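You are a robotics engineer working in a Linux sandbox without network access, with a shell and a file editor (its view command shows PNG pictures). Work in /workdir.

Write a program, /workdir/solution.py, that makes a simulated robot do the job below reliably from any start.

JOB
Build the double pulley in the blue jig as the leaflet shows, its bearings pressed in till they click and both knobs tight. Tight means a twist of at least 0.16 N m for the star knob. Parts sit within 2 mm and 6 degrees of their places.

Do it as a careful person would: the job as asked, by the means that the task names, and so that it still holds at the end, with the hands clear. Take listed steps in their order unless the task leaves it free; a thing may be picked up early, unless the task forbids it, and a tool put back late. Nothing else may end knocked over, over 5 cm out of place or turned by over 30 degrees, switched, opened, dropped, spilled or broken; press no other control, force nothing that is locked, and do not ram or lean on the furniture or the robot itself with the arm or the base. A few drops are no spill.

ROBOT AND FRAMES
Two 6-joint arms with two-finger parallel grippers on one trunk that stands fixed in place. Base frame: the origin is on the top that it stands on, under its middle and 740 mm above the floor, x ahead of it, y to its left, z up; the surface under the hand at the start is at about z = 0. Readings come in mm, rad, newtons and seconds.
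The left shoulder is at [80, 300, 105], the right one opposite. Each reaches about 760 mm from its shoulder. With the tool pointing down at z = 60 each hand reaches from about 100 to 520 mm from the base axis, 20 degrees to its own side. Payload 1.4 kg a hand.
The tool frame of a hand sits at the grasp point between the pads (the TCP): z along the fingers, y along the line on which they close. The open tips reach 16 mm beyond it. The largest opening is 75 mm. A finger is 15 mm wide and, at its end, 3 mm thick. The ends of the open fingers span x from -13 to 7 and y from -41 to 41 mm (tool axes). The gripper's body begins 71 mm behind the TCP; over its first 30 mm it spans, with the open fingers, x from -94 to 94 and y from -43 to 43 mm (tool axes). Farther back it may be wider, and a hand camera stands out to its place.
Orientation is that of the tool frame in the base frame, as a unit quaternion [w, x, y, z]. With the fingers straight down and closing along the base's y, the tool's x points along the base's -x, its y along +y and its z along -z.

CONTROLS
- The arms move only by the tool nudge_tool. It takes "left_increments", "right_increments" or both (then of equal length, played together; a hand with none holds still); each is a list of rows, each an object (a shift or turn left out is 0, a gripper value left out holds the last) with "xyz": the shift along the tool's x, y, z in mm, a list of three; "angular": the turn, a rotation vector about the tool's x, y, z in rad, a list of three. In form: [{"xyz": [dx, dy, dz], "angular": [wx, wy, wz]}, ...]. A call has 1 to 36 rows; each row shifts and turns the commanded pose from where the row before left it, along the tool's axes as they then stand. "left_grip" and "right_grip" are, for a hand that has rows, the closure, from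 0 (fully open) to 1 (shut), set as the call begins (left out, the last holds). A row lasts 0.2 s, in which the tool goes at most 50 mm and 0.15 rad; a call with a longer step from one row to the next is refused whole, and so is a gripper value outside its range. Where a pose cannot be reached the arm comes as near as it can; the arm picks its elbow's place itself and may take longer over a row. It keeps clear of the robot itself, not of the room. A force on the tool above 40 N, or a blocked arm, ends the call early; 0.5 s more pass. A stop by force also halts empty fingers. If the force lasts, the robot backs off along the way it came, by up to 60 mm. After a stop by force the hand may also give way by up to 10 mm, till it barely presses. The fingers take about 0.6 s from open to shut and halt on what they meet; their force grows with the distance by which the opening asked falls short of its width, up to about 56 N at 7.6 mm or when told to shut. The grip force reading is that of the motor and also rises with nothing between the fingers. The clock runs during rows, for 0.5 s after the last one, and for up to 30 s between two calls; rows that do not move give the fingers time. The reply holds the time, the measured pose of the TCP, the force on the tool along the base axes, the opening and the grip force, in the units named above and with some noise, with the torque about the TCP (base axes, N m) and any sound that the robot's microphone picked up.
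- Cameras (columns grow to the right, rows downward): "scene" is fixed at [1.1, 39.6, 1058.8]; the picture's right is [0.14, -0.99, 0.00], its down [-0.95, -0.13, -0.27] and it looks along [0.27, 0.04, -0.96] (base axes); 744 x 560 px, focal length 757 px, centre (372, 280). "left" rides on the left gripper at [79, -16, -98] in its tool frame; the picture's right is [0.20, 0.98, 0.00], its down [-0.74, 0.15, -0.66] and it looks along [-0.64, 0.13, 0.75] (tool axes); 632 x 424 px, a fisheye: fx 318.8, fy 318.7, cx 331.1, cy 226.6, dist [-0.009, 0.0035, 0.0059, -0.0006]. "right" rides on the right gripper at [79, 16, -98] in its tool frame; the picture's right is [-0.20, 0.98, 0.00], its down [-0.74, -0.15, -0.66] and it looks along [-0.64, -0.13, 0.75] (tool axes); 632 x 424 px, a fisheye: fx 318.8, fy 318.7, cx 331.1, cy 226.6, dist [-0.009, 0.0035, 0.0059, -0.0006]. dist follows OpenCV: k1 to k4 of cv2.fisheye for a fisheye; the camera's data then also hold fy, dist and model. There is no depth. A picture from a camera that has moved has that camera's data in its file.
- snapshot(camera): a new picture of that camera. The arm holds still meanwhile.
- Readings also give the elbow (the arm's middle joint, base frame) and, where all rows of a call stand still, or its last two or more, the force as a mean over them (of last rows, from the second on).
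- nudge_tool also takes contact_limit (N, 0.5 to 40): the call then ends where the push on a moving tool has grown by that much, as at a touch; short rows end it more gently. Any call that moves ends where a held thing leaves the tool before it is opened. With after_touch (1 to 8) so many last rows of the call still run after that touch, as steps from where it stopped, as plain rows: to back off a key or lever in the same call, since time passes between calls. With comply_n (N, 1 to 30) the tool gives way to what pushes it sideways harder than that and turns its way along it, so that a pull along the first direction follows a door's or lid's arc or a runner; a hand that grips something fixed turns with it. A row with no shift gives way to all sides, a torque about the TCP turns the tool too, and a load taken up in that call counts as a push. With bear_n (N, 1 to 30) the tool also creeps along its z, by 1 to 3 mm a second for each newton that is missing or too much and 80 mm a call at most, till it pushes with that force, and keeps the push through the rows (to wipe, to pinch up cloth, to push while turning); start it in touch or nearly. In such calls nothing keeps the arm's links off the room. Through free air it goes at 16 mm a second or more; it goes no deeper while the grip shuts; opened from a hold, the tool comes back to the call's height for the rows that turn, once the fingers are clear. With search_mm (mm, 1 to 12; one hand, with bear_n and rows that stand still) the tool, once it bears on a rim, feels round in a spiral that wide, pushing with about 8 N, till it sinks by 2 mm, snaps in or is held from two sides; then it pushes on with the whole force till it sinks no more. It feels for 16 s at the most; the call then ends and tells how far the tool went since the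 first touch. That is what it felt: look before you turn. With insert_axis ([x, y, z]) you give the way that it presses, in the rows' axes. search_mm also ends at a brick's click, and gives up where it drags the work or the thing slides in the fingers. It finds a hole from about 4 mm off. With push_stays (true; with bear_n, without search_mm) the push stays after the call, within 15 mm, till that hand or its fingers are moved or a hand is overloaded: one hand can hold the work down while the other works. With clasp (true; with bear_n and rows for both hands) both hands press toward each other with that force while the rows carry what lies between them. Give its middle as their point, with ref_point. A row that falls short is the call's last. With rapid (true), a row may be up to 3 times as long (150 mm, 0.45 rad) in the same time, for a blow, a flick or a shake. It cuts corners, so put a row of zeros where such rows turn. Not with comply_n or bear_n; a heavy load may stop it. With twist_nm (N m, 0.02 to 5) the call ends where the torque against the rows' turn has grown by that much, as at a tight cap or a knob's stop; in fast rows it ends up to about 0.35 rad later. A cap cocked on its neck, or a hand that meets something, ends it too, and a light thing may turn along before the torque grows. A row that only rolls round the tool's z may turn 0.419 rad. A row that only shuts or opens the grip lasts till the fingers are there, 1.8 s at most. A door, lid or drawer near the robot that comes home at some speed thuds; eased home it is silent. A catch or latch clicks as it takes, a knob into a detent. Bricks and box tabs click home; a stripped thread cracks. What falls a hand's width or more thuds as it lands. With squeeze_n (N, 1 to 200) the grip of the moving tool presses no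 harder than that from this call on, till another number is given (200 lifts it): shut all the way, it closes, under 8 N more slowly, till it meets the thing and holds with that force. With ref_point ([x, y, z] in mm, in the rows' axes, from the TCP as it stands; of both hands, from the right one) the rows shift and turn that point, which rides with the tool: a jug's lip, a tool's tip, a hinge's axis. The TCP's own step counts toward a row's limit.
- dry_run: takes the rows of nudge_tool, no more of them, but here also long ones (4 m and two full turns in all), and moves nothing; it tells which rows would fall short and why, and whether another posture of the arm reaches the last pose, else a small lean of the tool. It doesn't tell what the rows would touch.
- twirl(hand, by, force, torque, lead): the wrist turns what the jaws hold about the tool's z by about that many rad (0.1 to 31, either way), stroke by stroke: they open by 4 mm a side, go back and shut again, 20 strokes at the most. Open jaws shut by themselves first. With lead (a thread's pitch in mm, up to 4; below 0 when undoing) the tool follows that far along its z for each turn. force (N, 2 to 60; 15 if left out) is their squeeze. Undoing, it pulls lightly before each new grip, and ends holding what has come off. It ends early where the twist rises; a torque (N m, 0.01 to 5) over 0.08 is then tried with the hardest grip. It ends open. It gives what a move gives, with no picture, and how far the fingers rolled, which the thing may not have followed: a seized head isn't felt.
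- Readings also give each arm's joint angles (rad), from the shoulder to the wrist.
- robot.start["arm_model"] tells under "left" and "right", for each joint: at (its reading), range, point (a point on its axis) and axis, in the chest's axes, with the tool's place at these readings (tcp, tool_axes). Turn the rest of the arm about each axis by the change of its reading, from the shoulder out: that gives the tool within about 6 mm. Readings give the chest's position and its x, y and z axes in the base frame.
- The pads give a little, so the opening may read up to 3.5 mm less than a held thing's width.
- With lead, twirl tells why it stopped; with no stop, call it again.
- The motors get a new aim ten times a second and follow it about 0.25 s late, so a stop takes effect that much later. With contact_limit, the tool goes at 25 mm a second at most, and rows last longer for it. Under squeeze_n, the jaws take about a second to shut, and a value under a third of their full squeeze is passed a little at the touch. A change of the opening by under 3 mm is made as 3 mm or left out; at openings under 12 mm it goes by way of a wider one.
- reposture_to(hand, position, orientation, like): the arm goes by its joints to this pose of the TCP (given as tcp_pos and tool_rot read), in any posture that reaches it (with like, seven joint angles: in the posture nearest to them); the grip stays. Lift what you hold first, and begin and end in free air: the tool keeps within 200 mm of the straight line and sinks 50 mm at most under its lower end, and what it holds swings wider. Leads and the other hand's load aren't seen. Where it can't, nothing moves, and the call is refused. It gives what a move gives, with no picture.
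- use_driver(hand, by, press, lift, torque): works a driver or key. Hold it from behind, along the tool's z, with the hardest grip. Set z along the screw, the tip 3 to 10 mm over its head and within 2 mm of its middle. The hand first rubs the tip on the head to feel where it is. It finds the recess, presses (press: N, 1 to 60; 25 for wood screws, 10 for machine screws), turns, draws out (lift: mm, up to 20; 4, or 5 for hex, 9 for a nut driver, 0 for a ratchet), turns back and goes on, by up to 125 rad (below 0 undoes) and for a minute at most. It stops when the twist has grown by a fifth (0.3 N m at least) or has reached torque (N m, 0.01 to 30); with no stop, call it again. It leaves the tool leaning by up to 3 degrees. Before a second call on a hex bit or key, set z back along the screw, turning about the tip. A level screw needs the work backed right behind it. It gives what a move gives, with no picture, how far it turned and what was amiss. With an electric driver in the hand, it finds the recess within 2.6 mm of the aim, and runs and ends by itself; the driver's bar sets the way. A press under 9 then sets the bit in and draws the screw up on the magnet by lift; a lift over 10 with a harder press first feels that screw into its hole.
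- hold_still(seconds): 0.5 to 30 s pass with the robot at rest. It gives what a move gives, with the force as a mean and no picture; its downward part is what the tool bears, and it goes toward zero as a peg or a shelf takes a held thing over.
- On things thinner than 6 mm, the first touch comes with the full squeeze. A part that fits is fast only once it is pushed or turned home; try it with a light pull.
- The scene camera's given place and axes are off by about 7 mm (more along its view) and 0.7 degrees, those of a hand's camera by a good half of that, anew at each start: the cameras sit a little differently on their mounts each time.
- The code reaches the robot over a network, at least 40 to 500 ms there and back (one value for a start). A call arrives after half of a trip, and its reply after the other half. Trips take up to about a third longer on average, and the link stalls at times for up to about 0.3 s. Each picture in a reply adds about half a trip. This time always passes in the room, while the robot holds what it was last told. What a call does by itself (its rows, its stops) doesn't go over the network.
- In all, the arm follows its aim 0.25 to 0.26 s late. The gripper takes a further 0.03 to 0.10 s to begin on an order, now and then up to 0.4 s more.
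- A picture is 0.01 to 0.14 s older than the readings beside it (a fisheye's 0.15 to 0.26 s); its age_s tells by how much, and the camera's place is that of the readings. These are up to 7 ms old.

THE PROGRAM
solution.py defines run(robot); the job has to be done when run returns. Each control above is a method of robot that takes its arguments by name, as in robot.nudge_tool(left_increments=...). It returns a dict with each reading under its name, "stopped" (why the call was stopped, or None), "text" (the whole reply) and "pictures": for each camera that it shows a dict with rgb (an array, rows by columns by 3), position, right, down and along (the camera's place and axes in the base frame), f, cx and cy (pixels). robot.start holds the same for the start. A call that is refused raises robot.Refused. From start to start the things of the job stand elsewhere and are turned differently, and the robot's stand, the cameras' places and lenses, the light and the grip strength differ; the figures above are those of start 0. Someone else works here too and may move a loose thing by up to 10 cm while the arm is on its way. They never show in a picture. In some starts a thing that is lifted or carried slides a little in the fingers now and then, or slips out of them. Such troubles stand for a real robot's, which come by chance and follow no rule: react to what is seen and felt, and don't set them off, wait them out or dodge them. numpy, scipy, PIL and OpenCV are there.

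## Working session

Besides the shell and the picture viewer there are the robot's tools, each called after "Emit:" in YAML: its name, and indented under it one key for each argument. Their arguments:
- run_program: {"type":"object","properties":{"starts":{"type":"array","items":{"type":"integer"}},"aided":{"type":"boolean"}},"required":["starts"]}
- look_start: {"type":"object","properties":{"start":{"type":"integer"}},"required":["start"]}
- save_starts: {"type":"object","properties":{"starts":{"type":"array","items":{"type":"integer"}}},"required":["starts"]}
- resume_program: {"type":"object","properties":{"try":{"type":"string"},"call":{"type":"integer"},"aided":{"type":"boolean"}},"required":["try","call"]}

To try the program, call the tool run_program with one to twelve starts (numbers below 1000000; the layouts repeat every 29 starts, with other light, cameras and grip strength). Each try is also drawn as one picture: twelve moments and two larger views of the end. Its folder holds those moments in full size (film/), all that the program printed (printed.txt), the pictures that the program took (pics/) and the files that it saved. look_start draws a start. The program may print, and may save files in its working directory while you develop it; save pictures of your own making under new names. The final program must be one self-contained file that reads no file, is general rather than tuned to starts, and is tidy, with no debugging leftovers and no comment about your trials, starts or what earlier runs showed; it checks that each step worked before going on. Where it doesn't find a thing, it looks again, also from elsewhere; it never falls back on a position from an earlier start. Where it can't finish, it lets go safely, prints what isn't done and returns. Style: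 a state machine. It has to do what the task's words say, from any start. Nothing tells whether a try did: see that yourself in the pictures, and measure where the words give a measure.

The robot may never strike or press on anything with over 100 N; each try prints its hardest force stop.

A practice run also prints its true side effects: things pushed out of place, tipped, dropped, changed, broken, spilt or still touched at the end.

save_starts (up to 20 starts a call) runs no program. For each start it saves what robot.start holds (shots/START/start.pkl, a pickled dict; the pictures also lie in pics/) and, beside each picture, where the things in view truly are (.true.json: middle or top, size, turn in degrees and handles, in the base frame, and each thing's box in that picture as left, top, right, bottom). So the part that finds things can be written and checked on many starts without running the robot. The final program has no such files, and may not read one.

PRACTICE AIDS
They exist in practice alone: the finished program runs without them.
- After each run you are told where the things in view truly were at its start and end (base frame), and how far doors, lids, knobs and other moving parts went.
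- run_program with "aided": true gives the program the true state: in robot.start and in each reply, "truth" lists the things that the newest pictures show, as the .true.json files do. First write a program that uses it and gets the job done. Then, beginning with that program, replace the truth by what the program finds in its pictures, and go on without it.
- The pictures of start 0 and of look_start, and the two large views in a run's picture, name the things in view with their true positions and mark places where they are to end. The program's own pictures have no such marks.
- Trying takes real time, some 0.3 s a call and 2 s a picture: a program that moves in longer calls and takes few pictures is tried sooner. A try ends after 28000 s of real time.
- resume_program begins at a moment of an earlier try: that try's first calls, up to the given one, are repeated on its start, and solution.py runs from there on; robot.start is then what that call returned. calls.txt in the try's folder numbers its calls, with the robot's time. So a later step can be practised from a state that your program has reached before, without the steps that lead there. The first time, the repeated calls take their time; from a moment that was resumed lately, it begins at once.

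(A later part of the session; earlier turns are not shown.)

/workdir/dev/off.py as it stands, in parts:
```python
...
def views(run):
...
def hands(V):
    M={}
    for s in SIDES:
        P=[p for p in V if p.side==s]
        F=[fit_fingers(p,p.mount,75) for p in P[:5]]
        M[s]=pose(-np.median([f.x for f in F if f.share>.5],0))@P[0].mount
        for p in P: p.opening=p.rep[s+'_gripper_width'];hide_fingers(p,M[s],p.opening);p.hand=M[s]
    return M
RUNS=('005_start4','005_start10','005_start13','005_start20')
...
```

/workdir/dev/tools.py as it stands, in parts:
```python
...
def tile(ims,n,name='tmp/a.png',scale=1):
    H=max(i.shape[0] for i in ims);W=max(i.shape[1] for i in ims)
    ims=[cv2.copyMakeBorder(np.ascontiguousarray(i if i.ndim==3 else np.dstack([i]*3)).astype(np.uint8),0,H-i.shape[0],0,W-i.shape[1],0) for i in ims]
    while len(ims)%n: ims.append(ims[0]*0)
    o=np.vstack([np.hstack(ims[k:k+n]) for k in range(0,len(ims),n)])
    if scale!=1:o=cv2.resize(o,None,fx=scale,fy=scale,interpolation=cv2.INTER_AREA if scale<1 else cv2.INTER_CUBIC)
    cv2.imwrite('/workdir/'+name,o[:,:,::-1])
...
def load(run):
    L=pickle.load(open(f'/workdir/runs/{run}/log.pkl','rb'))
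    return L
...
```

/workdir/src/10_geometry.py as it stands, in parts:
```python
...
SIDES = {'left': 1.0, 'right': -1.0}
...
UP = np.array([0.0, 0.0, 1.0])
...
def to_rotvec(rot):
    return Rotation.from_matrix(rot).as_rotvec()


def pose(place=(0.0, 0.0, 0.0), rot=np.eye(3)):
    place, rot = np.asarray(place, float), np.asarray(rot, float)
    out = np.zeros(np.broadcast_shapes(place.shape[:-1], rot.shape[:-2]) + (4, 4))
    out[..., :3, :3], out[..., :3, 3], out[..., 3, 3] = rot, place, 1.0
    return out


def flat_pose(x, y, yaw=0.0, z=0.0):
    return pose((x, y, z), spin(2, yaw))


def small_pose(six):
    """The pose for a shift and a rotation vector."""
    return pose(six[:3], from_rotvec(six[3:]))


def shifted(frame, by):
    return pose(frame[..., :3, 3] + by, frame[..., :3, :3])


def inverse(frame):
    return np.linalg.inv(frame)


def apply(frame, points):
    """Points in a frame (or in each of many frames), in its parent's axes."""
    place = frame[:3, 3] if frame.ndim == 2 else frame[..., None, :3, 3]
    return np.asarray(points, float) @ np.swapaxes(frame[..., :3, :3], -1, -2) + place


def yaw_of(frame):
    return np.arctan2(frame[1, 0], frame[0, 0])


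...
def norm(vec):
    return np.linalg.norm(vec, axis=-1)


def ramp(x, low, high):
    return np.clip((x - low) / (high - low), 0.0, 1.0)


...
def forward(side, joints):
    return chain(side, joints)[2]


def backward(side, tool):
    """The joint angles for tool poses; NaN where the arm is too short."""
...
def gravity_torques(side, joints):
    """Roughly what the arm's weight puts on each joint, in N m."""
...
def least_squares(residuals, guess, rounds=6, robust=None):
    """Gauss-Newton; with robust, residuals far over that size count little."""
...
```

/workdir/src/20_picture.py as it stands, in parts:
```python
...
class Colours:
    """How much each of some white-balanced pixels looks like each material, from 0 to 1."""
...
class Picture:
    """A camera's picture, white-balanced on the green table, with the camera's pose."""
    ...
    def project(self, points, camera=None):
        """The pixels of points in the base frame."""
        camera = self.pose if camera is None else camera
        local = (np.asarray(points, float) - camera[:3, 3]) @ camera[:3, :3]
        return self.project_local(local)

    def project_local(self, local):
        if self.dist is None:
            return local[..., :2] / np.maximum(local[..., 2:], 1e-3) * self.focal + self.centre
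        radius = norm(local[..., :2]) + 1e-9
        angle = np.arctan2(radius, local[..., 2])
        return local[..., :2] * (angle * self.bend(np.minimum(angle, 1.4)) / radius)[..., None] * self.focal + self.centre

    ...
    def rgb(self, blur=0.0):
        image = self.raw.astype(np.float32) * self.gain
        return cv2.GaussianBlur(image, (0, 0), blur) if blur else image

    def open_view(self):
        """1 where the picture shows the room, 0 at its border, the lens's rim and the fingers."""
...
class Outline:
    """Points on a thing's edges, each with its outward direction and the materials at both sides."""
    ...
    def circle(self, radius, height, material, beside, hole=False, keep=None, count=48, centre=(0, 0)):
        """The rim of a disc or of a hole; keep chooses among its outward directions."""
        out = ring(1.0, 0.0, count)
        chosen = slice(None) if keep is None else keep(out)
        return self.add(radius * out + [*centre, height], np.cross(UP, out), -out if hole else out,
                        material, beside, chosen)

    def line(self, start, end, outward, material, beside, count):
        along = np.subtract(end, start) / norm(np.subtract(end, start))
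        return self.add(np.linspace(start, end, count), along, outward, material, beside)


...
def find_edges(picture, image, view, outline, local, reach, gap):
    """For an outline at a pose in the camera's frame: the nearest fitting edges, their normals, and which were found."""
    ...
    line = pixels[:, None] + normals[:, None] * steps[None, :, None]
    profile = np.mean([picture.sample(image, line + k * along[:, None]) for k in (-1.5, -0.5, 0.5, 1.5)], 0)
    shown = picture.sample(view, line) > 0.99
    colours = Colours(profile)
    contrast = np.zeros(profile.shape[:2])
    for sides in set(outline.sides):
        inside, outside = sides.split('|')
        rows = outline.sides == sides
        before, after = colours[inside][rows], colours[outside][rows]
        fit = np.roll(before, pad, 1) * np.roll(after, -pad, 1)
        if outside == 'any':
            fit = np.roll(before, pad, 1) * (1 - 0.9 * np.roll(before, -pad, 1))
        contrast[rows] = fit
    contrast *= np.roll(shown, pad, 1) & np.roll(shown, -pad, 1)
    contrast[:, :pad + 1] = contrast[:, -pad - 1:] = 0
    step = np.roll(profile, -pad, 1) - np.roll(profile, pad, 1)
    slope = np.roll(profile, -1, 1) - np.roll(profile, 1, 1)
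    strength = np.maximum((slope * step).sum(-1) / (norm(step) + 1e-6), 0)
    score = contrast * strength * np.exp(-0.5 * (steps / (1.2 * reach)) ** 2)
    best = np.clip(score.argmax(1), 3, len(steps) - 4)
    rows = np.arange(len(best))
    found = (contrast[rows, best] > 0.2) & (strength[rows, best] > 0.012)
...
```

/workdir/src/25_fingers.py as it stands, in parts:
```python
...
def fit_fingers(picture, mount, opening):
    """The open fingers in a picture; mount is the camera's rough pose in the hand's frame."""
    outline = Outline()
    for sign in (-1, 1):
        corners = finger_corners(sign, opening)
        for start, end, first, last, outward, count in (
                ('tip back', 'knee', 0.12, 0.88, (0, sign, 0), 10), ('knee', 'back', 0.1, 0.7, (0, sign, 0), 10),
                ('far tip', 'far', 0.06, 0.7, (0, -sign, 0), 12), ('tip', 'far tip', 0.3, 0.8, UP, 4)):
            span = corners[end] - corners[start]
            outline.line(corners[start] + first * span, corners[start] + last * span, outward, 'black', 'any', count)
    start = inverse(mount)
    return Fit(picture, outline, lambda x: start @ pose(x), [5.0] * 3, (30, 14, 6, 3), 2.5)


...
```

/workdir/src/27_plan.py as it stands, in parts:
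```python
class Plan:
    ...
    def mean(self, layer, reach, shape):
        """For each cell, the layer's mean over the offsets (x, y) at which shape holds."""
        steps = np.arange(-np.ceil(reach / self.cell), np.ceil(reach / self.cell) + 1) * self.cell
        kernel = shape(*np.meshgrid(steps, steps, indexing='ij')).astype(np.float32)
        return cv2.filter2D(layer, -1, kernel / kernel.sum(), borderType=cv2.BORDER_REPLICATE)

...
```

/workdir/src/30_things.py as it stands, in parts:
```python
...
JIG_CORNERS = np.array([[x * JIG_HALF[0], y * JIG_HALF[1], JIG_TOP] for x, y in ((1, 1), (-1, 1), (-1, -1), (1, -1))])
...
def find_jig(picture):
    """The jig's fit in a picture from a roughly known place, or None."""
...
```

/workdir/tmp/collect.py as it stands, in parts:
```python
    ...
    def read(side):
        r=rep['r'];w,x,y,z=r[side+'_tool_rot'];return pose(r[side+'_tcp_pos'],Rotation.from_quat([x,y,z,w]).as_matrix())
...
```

View /workdir/tmp/a.png

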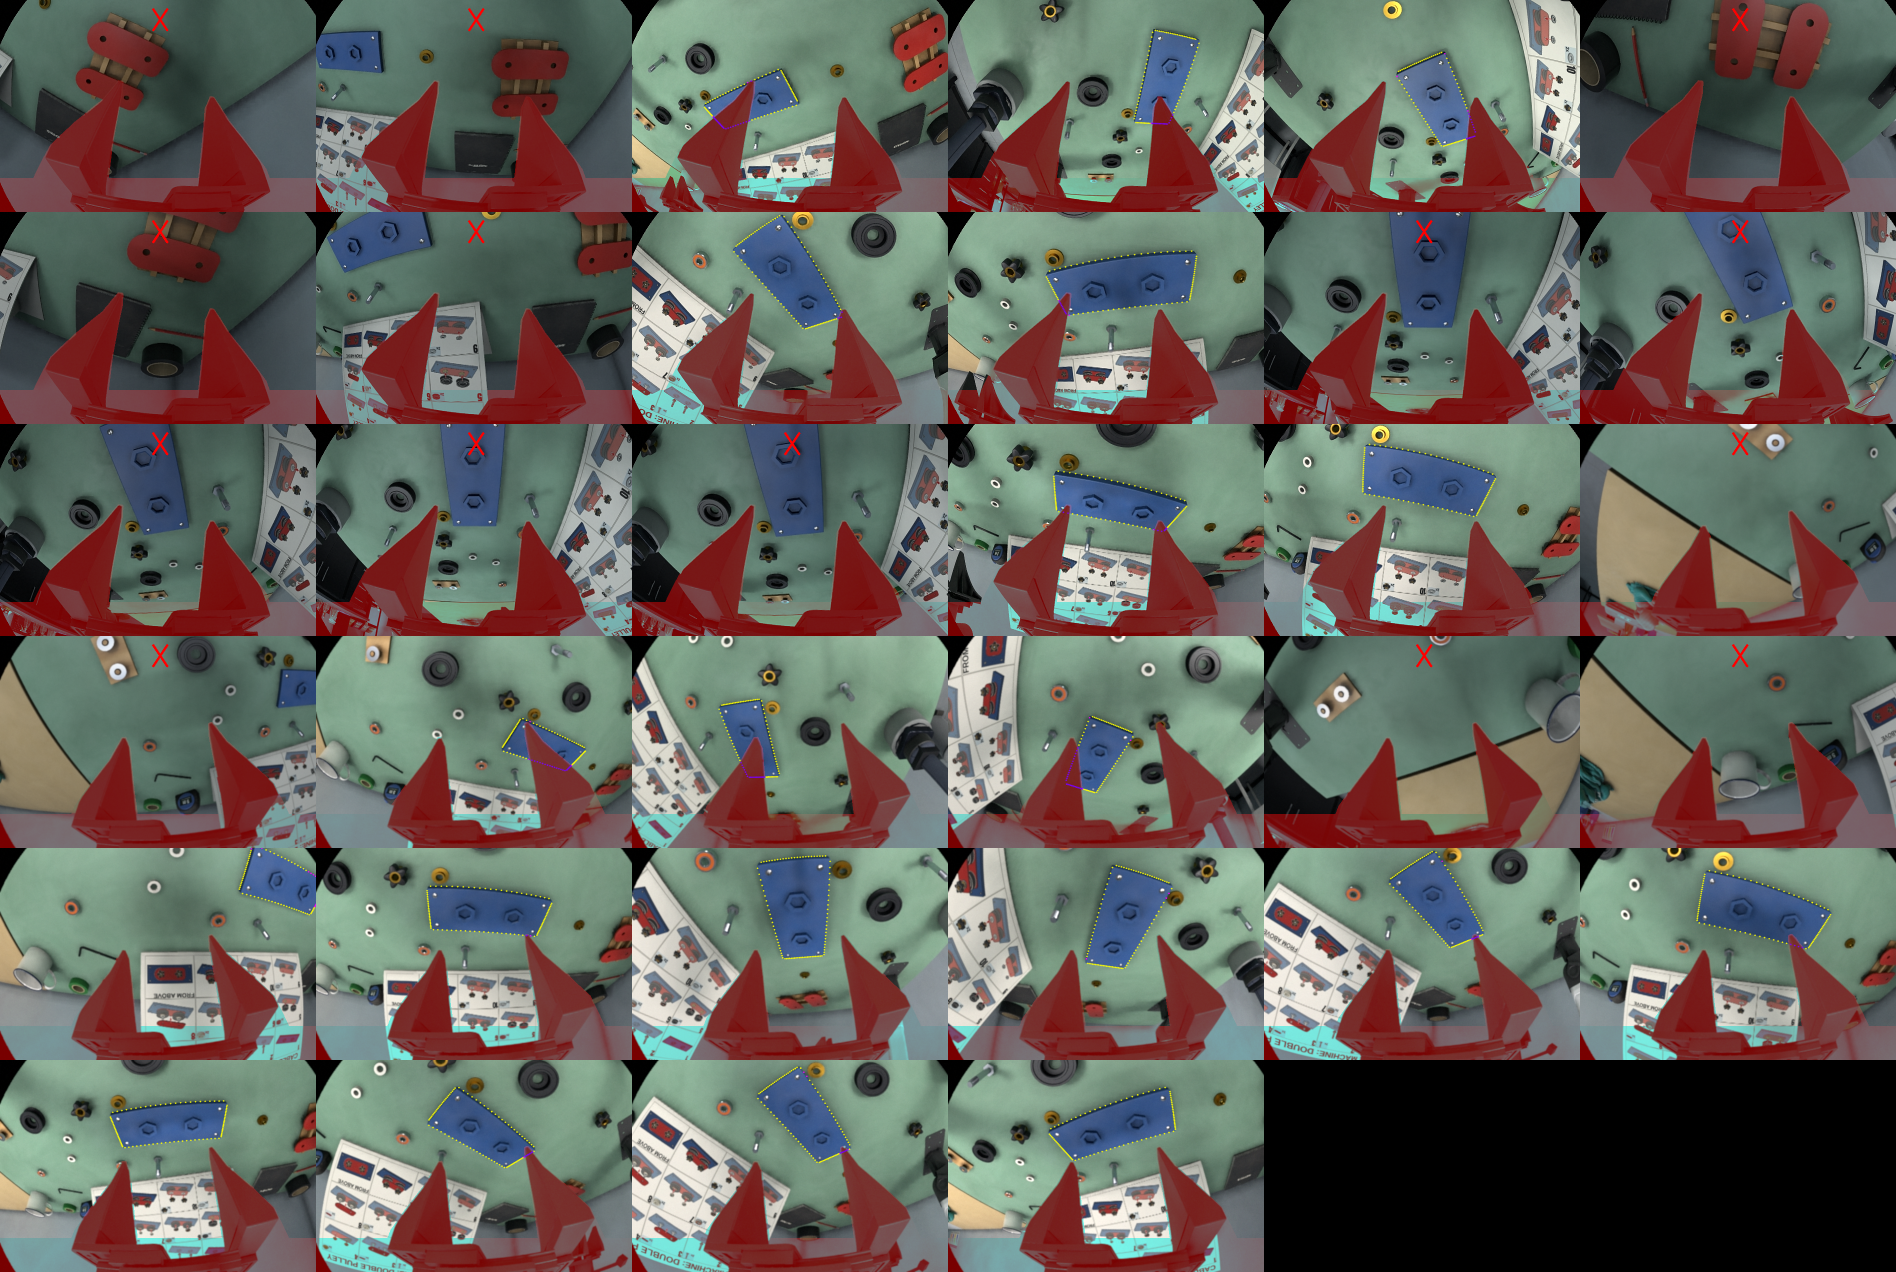

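```bash
cd /workdir; sed -i "s/plan.ring('table', 0, 60, 125, 0.6) \*\* 0.5/ramp(plan.ring('table', 0, 60, 125, 0.6), 0.1, 0.6)/" src/30_things.py
cat > src/40_model.py <<'E'
# ----------------------------------------------------------------------------
# Where a hand truly is, learnt from pictures of the jig.
# ----------------------------------------------------------------------------

class ArmModel:
    """The hand's true pose for read joint angles: offsets, sag and play of the joints, and the arm's seat."""

    SPREAD = np.concatenate([np.radians([4, 3, 3, 3, 3, 3]), np.radians([0.05, 0.08, 0.5, 1.2]), np.radians([0.15, 0.15]),
                             [25, 25, 1.5], [1.0, 1.0, 1.0], np.radians([0.4, 0.4, 0.4])])
    USUAL = np.concatenate([np.zeros(6), np.radians([0, 0, 0.9, 1.8]), np.radians([0.1, 0.1]), np.zeros(9)])

    def __init__(self, side, mount):
        self.side, self.mount = side, mount
        self.terms = self.USUAL.copy()
        self.sights = []

    def errors(self, joints, play, terms):
        errors = terms[:6] + 0 * joints
        errors[..., 1:5] += terms[6:10] * gravity_torques(self.side, joints)[..., 1:5]
        errors[..., [0, 5]] -= terms[10:12] * np.asarray(play)
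        return errors

    def hand(self, joints, play=(0, 0), terms=None):
        terms = self.terms if terms is None else terms
        tool = forward(self.side, joints + self.errors(joints, play, terms))
        return shifted(tool, terms[12:15]) @ small_pose(terms[15:])

    def joints(self, hand, play=(0, 0)):
        """The joint readings at which the hand is truly at these poses."""
        true = backward(self.side, shifted(hand @ inverse(small_pose(self.terms[15:])), -self.terms[12:15]))
        return true - self.errors(true - self.errors(true, play, self.terms), play, self.terms)

    def learn(self, picture, corners, seen):
        """Adds a picture in which points with known places were seen at these places in the camera's frame."""
        self.sights.append((picture.joints, picture.play, corners, seen))
        joints, play, corners, seen = (np.array(column) for column in zip(*self.sights))
        seen = seen / norm(seen)[..., None]

        def residuals(x):
            cameras = self.hand(joints, play, self.USUAL + x * self.SPREAD) @ self.mount
            local = apply(inverse(cameras), corners)
            return np.concatenate([(local / norm(local)[..., None] - seen).ravel() / 0.003, x])

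        robust = np.concatenate([np.full(seen.size, 3.0), np.full(len(self.SPREAD), 30.0)])
        x = least_squares(residuals, (self.terms - self.USUAL) / self.SPREAD, 4, robust if len(seen) > 3 else None)
        self.terms = self.USUAL + x * self.SPREAD
        self.misfit = residuals(x)[:seen.size].reshape(len(seen), -1).std(1)


E
cat >> dev/off.py <<'E'
def calibrated(run,only=None):
    V,st=views(run);M=hands(V);jig=None;models={}
    for s in SIDES:
        m=models[s]=ArmModel(s,M[s]);prev=None;play=np.zeros(2)
        P=[p for p in V if p.side==s]
        for p in P:
            if prev is not None:
                d=(p.joints-prev)[[0,5]];play=np.clip(play+d/.002,-1,1)
            prev=p.joints;p.play=play.copy();p.fit=None
            if p.tags['what'] in('survey','jig'):
                p.fit=f=find_jig(p)
                if f:
                    if jig is None: jig=flat_pose(*f.pose[:2,3],yaw_of(f.pose))
                    m.learn(p,apply(jig,JIG_CORNERS),apply(f.local,JIG_CORNERS))
        for p in P: p.pose=m.hand(p.joints,p.play)@m.mount
    return V,st,jig,models
def cached(run):
    import os
    f=f'/workdir/tmp/cal_{run}.pkl'
    if not os.path.exists(f): pickle.dump(calibrated(run),open(f,'wb'))
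    return pickle.load(open(f,'rb'))
E
cat > tmp/v.py <<'E'
exec(open('/workdir/dev/off.py').read())
for run in RUNS:
    V,st,jig,models=cached(run)
    for s,m in models.items():
        t=m.terms;print(run,s,np.degrees(t[:6]),np.degrees(t[6:12]),t[12:18],np.degrees(t[18:]));print('    misfit',m.misfit)
        E=[]
        for p in V:
            if p.side==s and p.fit is not None:
                true=jig@inverse(p.fit.local)@inverse(m.mount);h=p.pose@inverse(m.mount)
                E.append(np.r_[true[:3,3]-h[:3,3],np.degrees(to_rotvec(true[:3,:3]@h[:3,:3].T))])
        print('    sd',np.std(E,0))
E
python tmp/v.py
```

```text
005_start4 left [-1.23  0.52 -0.33  2.47  0.4   1.18] [-0.01 -0.    0.7   1.49  0.1   0.  ] [ 17.19 -17.29   0.31   0.67   0.95  -0.  ] [-0.27 -0.2  -0.14]
    misfit [0.93 0.71 0.78 0.37 0.29 0.3  0.99 0.59 0.44 0.42 0.62 0.79 0.42]
    sd [1.49 2.24 1.68 0.64 0.48 0.18]
005_start4 right [-0.31  0.73  0.22  3.38  0.04  2.6 ] [-0.   -0.01  0.89  2.27  0.08  0.05] [ 15.75 -23.82   0.42   0.37   0.38  -0.42] [ 0.   -0.2  -0.09]
    misfit [0.3  0.26 0.19 0.24 0.41 0.76 0.39 0.44 0.22 0.35]
    sd [0.91 1.26 0.62 0.47 0.25 0.18]
005_start10 left [ 0.97  0.78 -0.06  4.43 -0.6  -0.9 ] [-0.04  0.    0.91  2.26  0.12 -0.01] [36.1   2.7   0.43  1.13 -1.24 -0.47] [-0.18 -0.23  0.17]
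    misfit [0.34 1.18 1.14 0.96 0.29 0.54 0.74 0.3  0.94 0.39 0.39 0.71 0.68]
    sd [2.64 2.68 2.31 0.82 0.52 0.2 ]
005_start10 right [ 0.79  1.55 -1.66 -4.02  0.8  -1.97] [-0.02 -0.01  0.59  2.34  0.12  0.09] [ 2.27 -6.54  0.25 -0.05  0.41 -0.11] [-0.08 -0.12 -0.02]
    misfit [0.34 0.52 0.43 0.36 0.45 0.44 0.45]
    sd [0.95 1.32 0.56 0.35 0.25 0.15]
005_start13 left [-1.34  0.49 -0.94 -0.67  1.32  1.44] [-0.02 -0.    0.92  1.81  0.1   0.02] [-13.05   4.04   0.11   0.72  -0.51  -0.06] [-0.07 -0.3   0.04]
    misfit [1.23 0.57 0.28 0.46 0.32 0.21 0.31]
    sd [0.8  2.53 1.22 0.51 0.42 0.15]
005_start13 right [ 0.08  0.2  -0.05 -1.06  0.16 -0.57] [0.01 0.01 0.64 2.98 0.1  0.07] [-14.59  -2.57   0.8    0.55  -0.16  -0.58] [-0.05 -0.01  0.03]
    misfit [0.26 0.36 0.32 0.33 0.35 0.45 0.52 0.24 0.42 0.38 0.36 0.26 0.44]
    sd [0.84 1.09 1.37 0.36 0.14 0.14]
005_start20 left [ 1.73  0.17 -0.5  -2.71 -0.79 -1.79] [0.   0.01 0.66 3.14 0.11 0.04] [-17.9   -5.18   1.24   0.62   0.13  -0.9 ] [-0.11 -0.5   0.02]
    misfit [0.32 1.09 0.49 0.3  0.46 0.45 0.36 0.49 0.66 0.28 0.3  0.27]
    sd [0.6  1.9  1.38 0.46 0.25 0.17]
005_start20 right [ 2.03  0.56 -0.26 -2.45  0.59  0.31] [-0.02  0.01  1.08  2.63  0.16  0.07] [  4.91 -11.45   0.89   0.36   0.6   -0.76] [ 0.37 -0.35 -0.08]
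    misfit [0.35 0.28 0.42 0.22 0.73 0.49 0.43 0.28]
    sd [0.85 1.38 1.1  0.45 0.22 0.2 ]
```

```bash
cd /workdir; cat > tmp/v.py <<'E'
exec(open('/workdir/dev/off.py').read())
V,st,jig,models=cached('005_start13')
ims=[]
P=[p for p in V if p.fit is not None and p.fit.sides.sum()>85]
def ortho(p,local,z,cx,cy,h,s):
    g=(np.arange(-h*s,h*s)+.5)/s;X,Y=np.meshgrid(cx-g,cy-g,indexing='ij')
    px=p.project_local(apply(local,np.dstack([X,Y,0*X+z]).reshape(-1,3))).reshape(X.shape+(2,)).astype(np.float32)
    return cv2.remap(p.rgb(),px,None,cv2.INTER_CUBIC)
for cy in (39,-39):
  for z in (6,8,10,12,14,16):
    A=[ortho(p,p.fit.local,z,0,cy,22,7) for p in P];o=np.mean([a/np.median(a) for a in A],0)[...,2]
    o=np.clip((o/np.median(o)-.4)*280,0,255).astype(np.uint8);o=np.dstack([o]*3)
    for r in (10,15,20): 
        for a in range(0,360,90): cv2.circle(o,(int(154+r*7*np.cos(np.radians(a))),int(154+r*7*np.sin(np.radians(a)))),1,(255,255,0),-1)
    cv2.circle(o,(154,154),1,(255,0,0),-1);ims.append(o)
for p in P[:12]:
    c=p.project_local(apply(p.fit.local,[[0,39,10]]))[0].astype(int);o=np.clip(p.rgb()[max(c[1]-38,0):c[1]+39,c[0]-38:c[0]+39]*200,0,255).astype(np.uint8)
    ims.append(cv2.resize(o,None,fx=4,fy=4,interpolation=cv2.INTER_CUBIC))
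tile(ims,6)
E
python tmp/v.py
```

```text
(no output)
```

View /workdir/tmp/a.png

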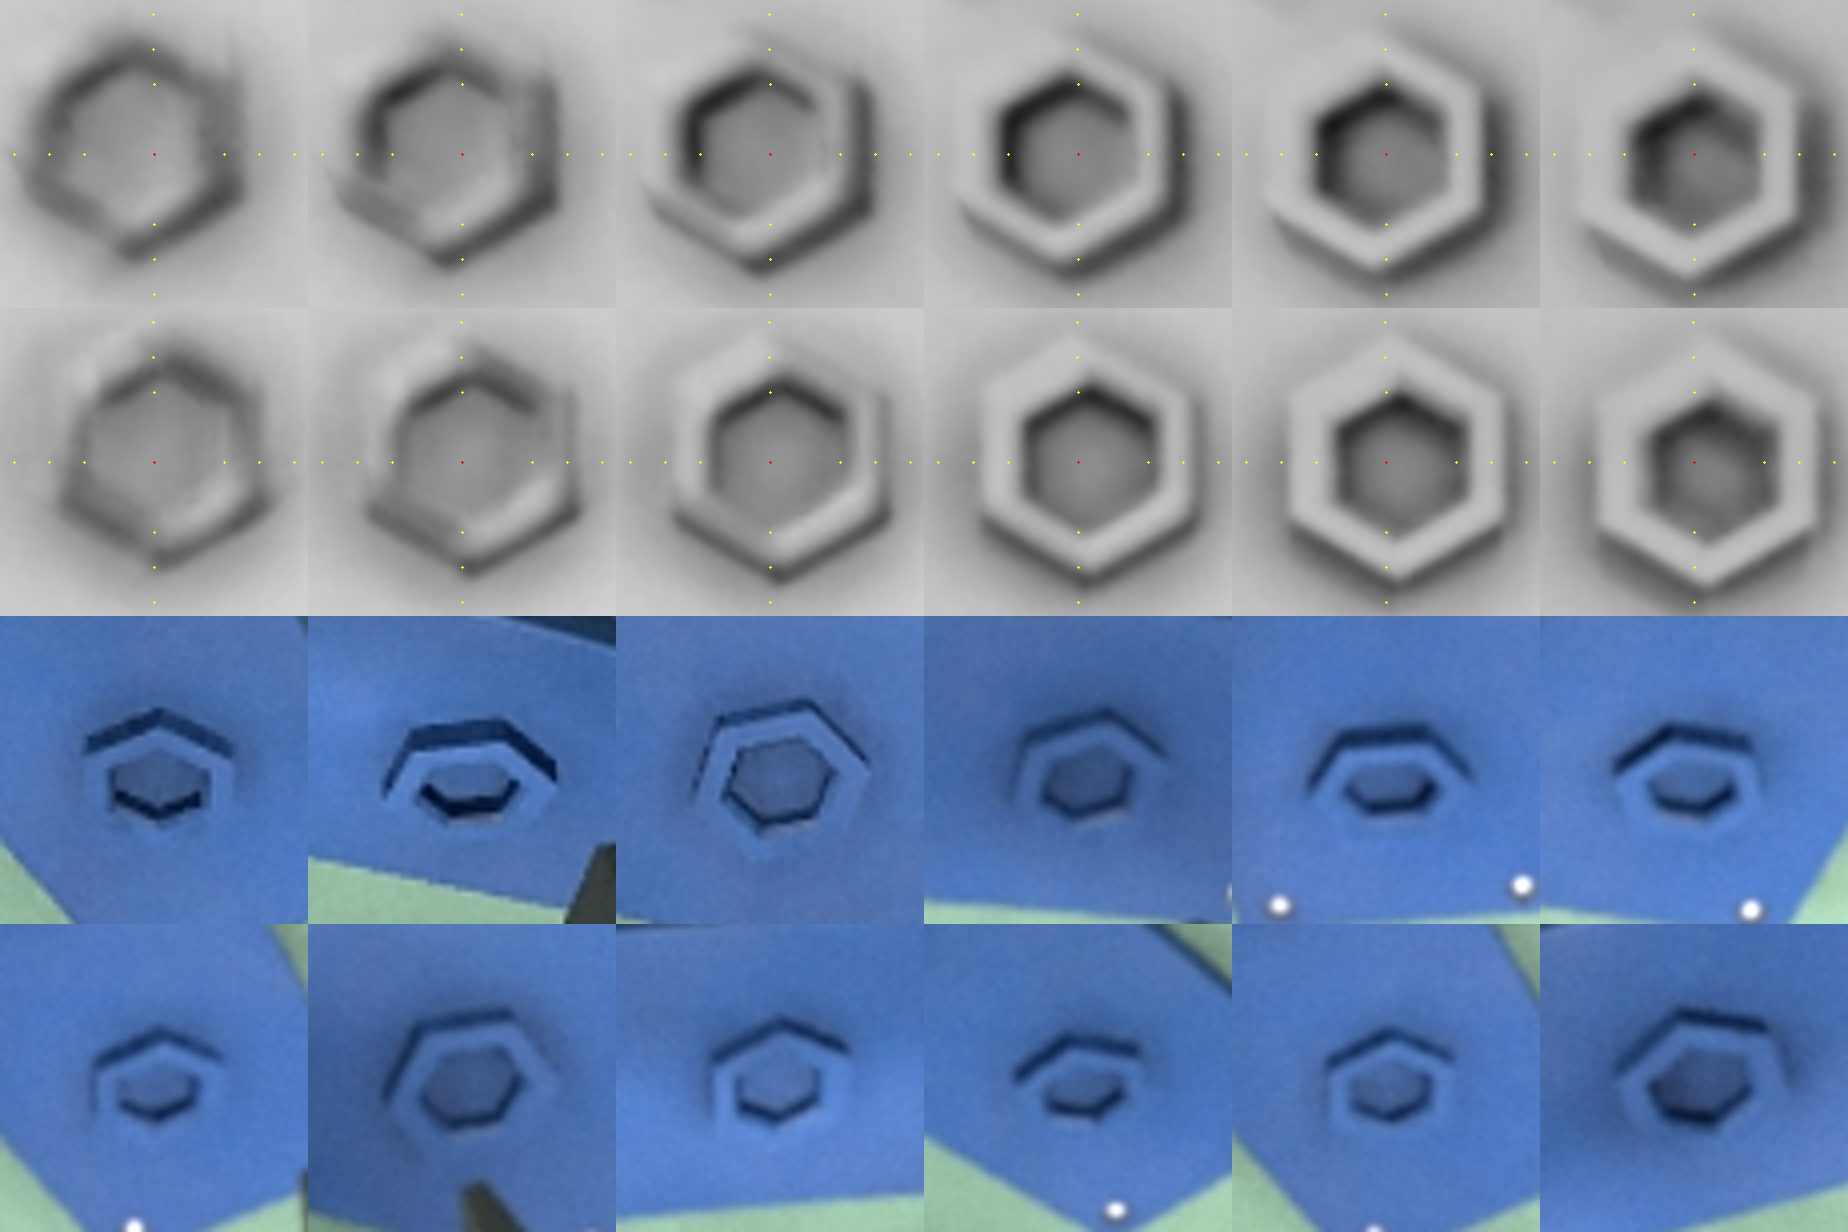

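```bash
cd /workdir; python - <<'E'
import re
s=open('src/20_picture.py').read()
s=s.replace("""        before, after = colours[inside][rows], colours[outside][rows]
        fit = np.roll(before, pad, 1) * np.roll(after, -pad, 1)
        if outside == 'any':
            fit = np.roll(before, pad, 1) * (1 - 0.9 * np.roll(before, -pad, 1))
        contrast[rows] = fit
""","""        material, value = colours[inside][rows], colours.value[rows] + 0.05
        lighter = np.roll(value, -pad, 1) / np.roll(value, pad, 1)
        if outside == 'other':
            beside = 1 - 0.9 * np.roll(material, -pad, 1)
        elif outside in ('lighter', 'darker'):
            beside = ramp(lighter if outside == 'lighter' else 1 / lighter, 1.05, 1.3)
        else:
            beside = np.roll(colours[outside][rows], -pad, 1)
        contrast[rows] = np.roll(material, pad, 1) * beside
""")
open('src/20_picture.py','w').write(s)
s=open('src/25_fingers.py').read().replace("'black', 'any'","'black', 'other'");open('src/25_fingers.py','w').write(s)
E
cat >> dev/off.py <<'E'
def shapefit(items,make,g0,free,spread=None,reach=3,gap=2,rounds=3):
    """items: (picture, local); make(g,eye)->Outline; free: per-item 6-vector prior spreads (0 = fixed)"""
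    g=np.array(g0,float);X=np.zeros((len(items),6));idx=np.nonzero(free)[0];fr=np.array(free,float)[idx];n=len(g)
    eyes=[inverse(l)[:3,3] for p,l in items]
    for it in range(rounds):
        E=[find_edges(p,p.rgb(),p.open_view(),make(g,e),l@small_pose(x),reach,gap) for (p,l),e,x in zip(items,eyes,X)]
        def one(k,g,x):
            (p,l),(e,nn,ok,_)=items[k],E[k];xx=np.zeros(6);xx[idx]=x
            return np.r_[((p.project_local(apply(l@small_pose(xx),make(g,eyes[k]).points))-e)*nn).sum(1)[ok],.3*x/fr]
        for _ in range(3):
            H=np.zeros((n,n));b=np.zeros(n);S=[];R=[]
            for k in range(len(items)):
                x=X[k,idx];r=one(k,g,x);w=1/(1+(r/.5)**2);R.append(r)
                A=np.stack([(one(k,g+d,x)-r)/1e-4 for d in np.eye(n)*1e-4],1)
                if len(idx):
                    B=np.stack([(one(k,g,x+d)-r)/1e-4 for d in np.eye(len(idx))*1e-4],1);Q=np.linalg.inv(B.T@(B*w[:,None]));C=A.T@(B*w[:,None])
                    H-=C@Q@C.T;b-=C@Q@B.T@(w*r);S.append((Q,C,B.T@(w*r)))
                H+=A.T@(A*w[:,None]);b+=A.T@(w*r)
            pr=(.3/np.array(spread if spread is not None else [5]*n))**2
            d=-np.linalg.solve(H+np.diag(pr),b+pr*(g-g0));g=g+d
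            for k,(Q,C,c) in enumerate(S): X[k,idx]-=Q@(c+C.T@d)
    R=np.concatenate(R)
    return g,np.sqrt(np.diag(np.linalg.inv(H+np.diag(pr))))*.3,X,(len(R),np.median(np.abs(R)).round(2))
E
cat > tmp/v.py <<'E'
exec(open('/workdir/dev/off.py').read())
def make(g,eye):
    o=Outline()
    for c,turn in (([g[0],g[1]],g[8]),([g[2],g[3]],g[9])):
        c=np.r_[c,0]
        for k in range(6):
            a=np.radians(30+60*k+turn);n=np.array([np.cos(a),np.sin(a),0]);t=np.cross(UP,n);a0=np.radians(30+60*k)
            e=eye-[0,40*np.sign(c[1]),0];s=(e@[np.cos(a0),np.sin(a0),0])/e[2]
            if s>.4:
                o.line(c+n*g[4]/2-5*t+UP*g[6],c+n*g[4]/2+5*t+UP*g[6],n,'jig','darker',4)
                o.line(c+n*g[4]/2-5*t+UP*8,c+n*g[4]/2+5*t+UP*8,n,'jig','lighter',4)
            if s<-.4:
                o.line(c+n*g[5]/2-3*t+UP*g[7],c+n*g[5]/2+3*t+UP*g[7],-n,'jig','darker',3)
                o.line(c+n*g[5]/2-3*t+UP*g[10],c+n*g[5]/2+3*t+UP*g[10],-n,'jig','lighter',3)
    return o
for run in RUNS:
    V,st,jig,models=cached(run)
    P=[(p,p.fit.local) for p in V if p.fit is not None and p.fit.sides.sum()>85]
    g,sd,X,r=shapefit(P,make,[0,40.5,0,-40.5,30,18,14,13,0,0,8],[0]*6,reach=2.5,gap=1.5);print(g,r)
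print(sd)
V,st,jig,models=cached('005_start13')
ims=[]
for run in RUNS:
  V,st,jig,models=cached(run)
  for p in V:
    if p.tags['what']=='part':
        t=p.tags['thing'];ims.append((t['name'],run,p.n))
print(len(ims),{n:sum(i[0]==n for i in ims) for n in set(i[0] for i in ims)})
print(p.truth[0])
E
python tmp/v.py
```

```text
[  0.53  40.75   0.54 -40.32  30.27  17.31  14.18  13.49  -0.33   0.22   8.96] (420, np.float64(0.23))
[  0.74  40.44   0.67 -40.71  30.4   17.13  13.8   13.51   0.    -0.1    8.95] (490, np.float64(0.17))
[  0.26  40.3    0.25 -40.78  29.81  17.44  14.12  13.85  -0.03  -0.12   9.03] (642, np.float64(0.17))
[  0.83  40.59   0.82 -40.52  30.64  17.63  14.09  12.98  -0.1    0.09   8.38] (406, np.float64(0.14))
[0.07 0.04 0.06 0.05 0.12 0.24 0.06 0.16 0.35 0.37 0.17]
58 {'axle bolt': 7, 'star knob': 8, 'pulley wheel': 6, 'washer': 4, 'ball bearing': 8, 'spacer': 8, 'flanged bush': 9, 'side plate': 8}
{'name': 'side plate', 'centre': [308.0, 320.0, 18.0], 'size': [134.0, 56.0, 3.0], 'yaw': -94.0, 'tilt': 0, 'foot_top_z': [16.0, 19.0]}
```

```bash
cd /workdir; cat > tmp/v.py <<'E'
exec(open('/workdir/dev/off.py').read())
def make(g,eye):
    o=Outline()
    hx,hy,top,b_far,b_top,b_bot,sp,af,ct,ia,it,b_c=g
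    C=np.array([[x*hx,y*hy,top] for x,y in ((1,1),(-1,1),(-1,-1),(1,-1))])
    for a,b,a0 in zip(C,np.roll(C,-1,0),JIG_CORNERS):
        t=(b-a)/norm(b-a);n=np.cross(t,UP);n0=np.round(n);s=(eye-a0)@n0/eye[2]
        if s<0: o.line(a+4*t+b_far*n,b-4*t+b_far*n,n,'jig','table',16)
        elif s>.25:
            o.line(a+4*t+b_top*n,b-4*t+b_top*n,n,'jig','darker',16)
            o.line(a+4*t+b_bot*n-top*UP,b-4*t+b_bot*n-top*UP,n,'any','table',16)
    for sg in (1,-1):
        c=np.array([0,sg*sp,0])
        for k in range(6):
            a=np.radians(30+60*k);n=np.array([np.cos(a),np.sin(a),0]);t=np.cross(UP,n)
            e=eye-[0,40*sg,0];s=(e@n)/e[2]
            if s>.4:
                o.line(c+n*af/2-5*t+UP*ct,c+n*af/2+5*t+UP*ct,n,'jig','darker',4)
                o.line(c+n*(af/2+b_c)-5*t+UP*top,c+n*(af/2+b_c)+5*t+UP*top,n,'jig','lighter',4)
            if s<-.4:
                o.line(c+n*ia/2-3*t+UP*it,c+n*ia/2+3*t+UP*it,-n,'jig','darker',3)
    return o
for run in RUNS:
    V,st,jig,models=cached(run)
    P=[(p,p.fit.local) for p in V if p.fit is not None and p.fit.sides.sum()>75]
    g,sd,X,r=shapefit(P,make,[42,101,8,0,0,0,40.5,30,14,18,13,0],[5,5,5,.05,.05,.05],[1,.001,2,.3,.3,1,1,1,1,1,1,1],reach=2.5,gap=1.5);print(g,r,X.mean(0)*[1,1,1,57,57,57])
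print(sd)
p=P[3][0];print(p.fit.local)
ims=[]
for p,l in P[:6]:
    c=p.project_local(apply(l,[[-42,90,4]]))[0].astype(int);o=np.clip(p.rgb()[max(c[1]-30,0):c[1]+30,max(0,c[0]-30):c[0]+30]*200,0,255).astype(np.uint8)
    ims.append(cv2.resize(o,None,fx=5,fy=5,interpolation=cv2.INTER_CUBIC))
for name in ('axle bolt','flanged bush','pulley wheel','ball bearing','spacer','washer','star knob'):
  k=0
  for run in RUNS:
    V,st,jig,models=cached(run)
    for p in V:
      if p.tags['what']=='part' and p.tags['thing']['name']==name and k<6:
        t=p.tags['thing'];c=Picture.project(p,np.array(t['centre']),p.read).astype(int);c=p.project(np.array(t['centre']),p.read@inverse(p.read)@p.pose)
        # jig-relative world may be offset: search blob
        m=(1-Colours(p.rgb(1))['table'])*p.open_view();m=cv2.GaussianBlur(m.astype(np.float32),(0,0),10)
        yy,xx=np.indices(m.shape);m*=np.exp(-((xx-c[0])**2+(yy-c[1])**2)/2/45**2);c=np.unravel_index(m.argmax(),m.shape)[::-1]
        h=60 if name=='pulley wheel' else 50 if name=='axle bolt' else 40
        o=cv2.getRectSubPix(np.clip(p.rgb()*170,0,255).astype(np.uint8),(2*h,2*h),(float(c[0]),float(c[1])));ims.append(cv2.resize(o,(300,300),interpolation=cv2.INTER_CUBIC));k+=1
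  while k<6: ims.append(ims[0]*0);k+=1
tile(ims[:24],6);tile(ims[24:],6,'tmp/b.png')
E
python tmp/v.py
```

```text
[ 42.22 101.     8.65  -0.01  -0.1    0.14  40.59  30.27  14.86  18.39  13.73  -0.18] (1684, np.float64(0.11)) [ 0.6   0.27 -0.67  0.04  0.56 -0.12]
[ 42.29 101.     8.34  -0.02  -0.08   0.07  40.52  30.32  14.53  18.77  13.31  -0.29] (1621, np.float64(0.08)) [ 0.69  0.32 -0.43  0.04  0.47 -0.03]
[ 42.37 101.     8.12  -0.05  -0.03   0.11  40.57  30.26  14.46  19.02  12.95  -0.2 ] (1691, np.float64(0.09)) [ 0.39  0.19 -0.37  0.15  0.64  0.04]
[ 42.42 101.     8.22  -0.01  -0.12   0.02  40.49  30.34  14.62  18.73  13.23  -0.32] (1561, np.float64(0.08)) [ 0.45 -0.09 -0.73 -0.02  0.69 -0.05]
[0.11 0.   0.22 0.19 0.2  0.22 0.08 0.19 0.25 0.26 0.27 0.09]
[[  0.11   0.99  -0.04  -2.13]
 [  0.71  -0.05   0.7  -93.87]
 [  0.69  -0.11  -0.71 200.47]
 [  0.     0.     0.     1.  ]]
```

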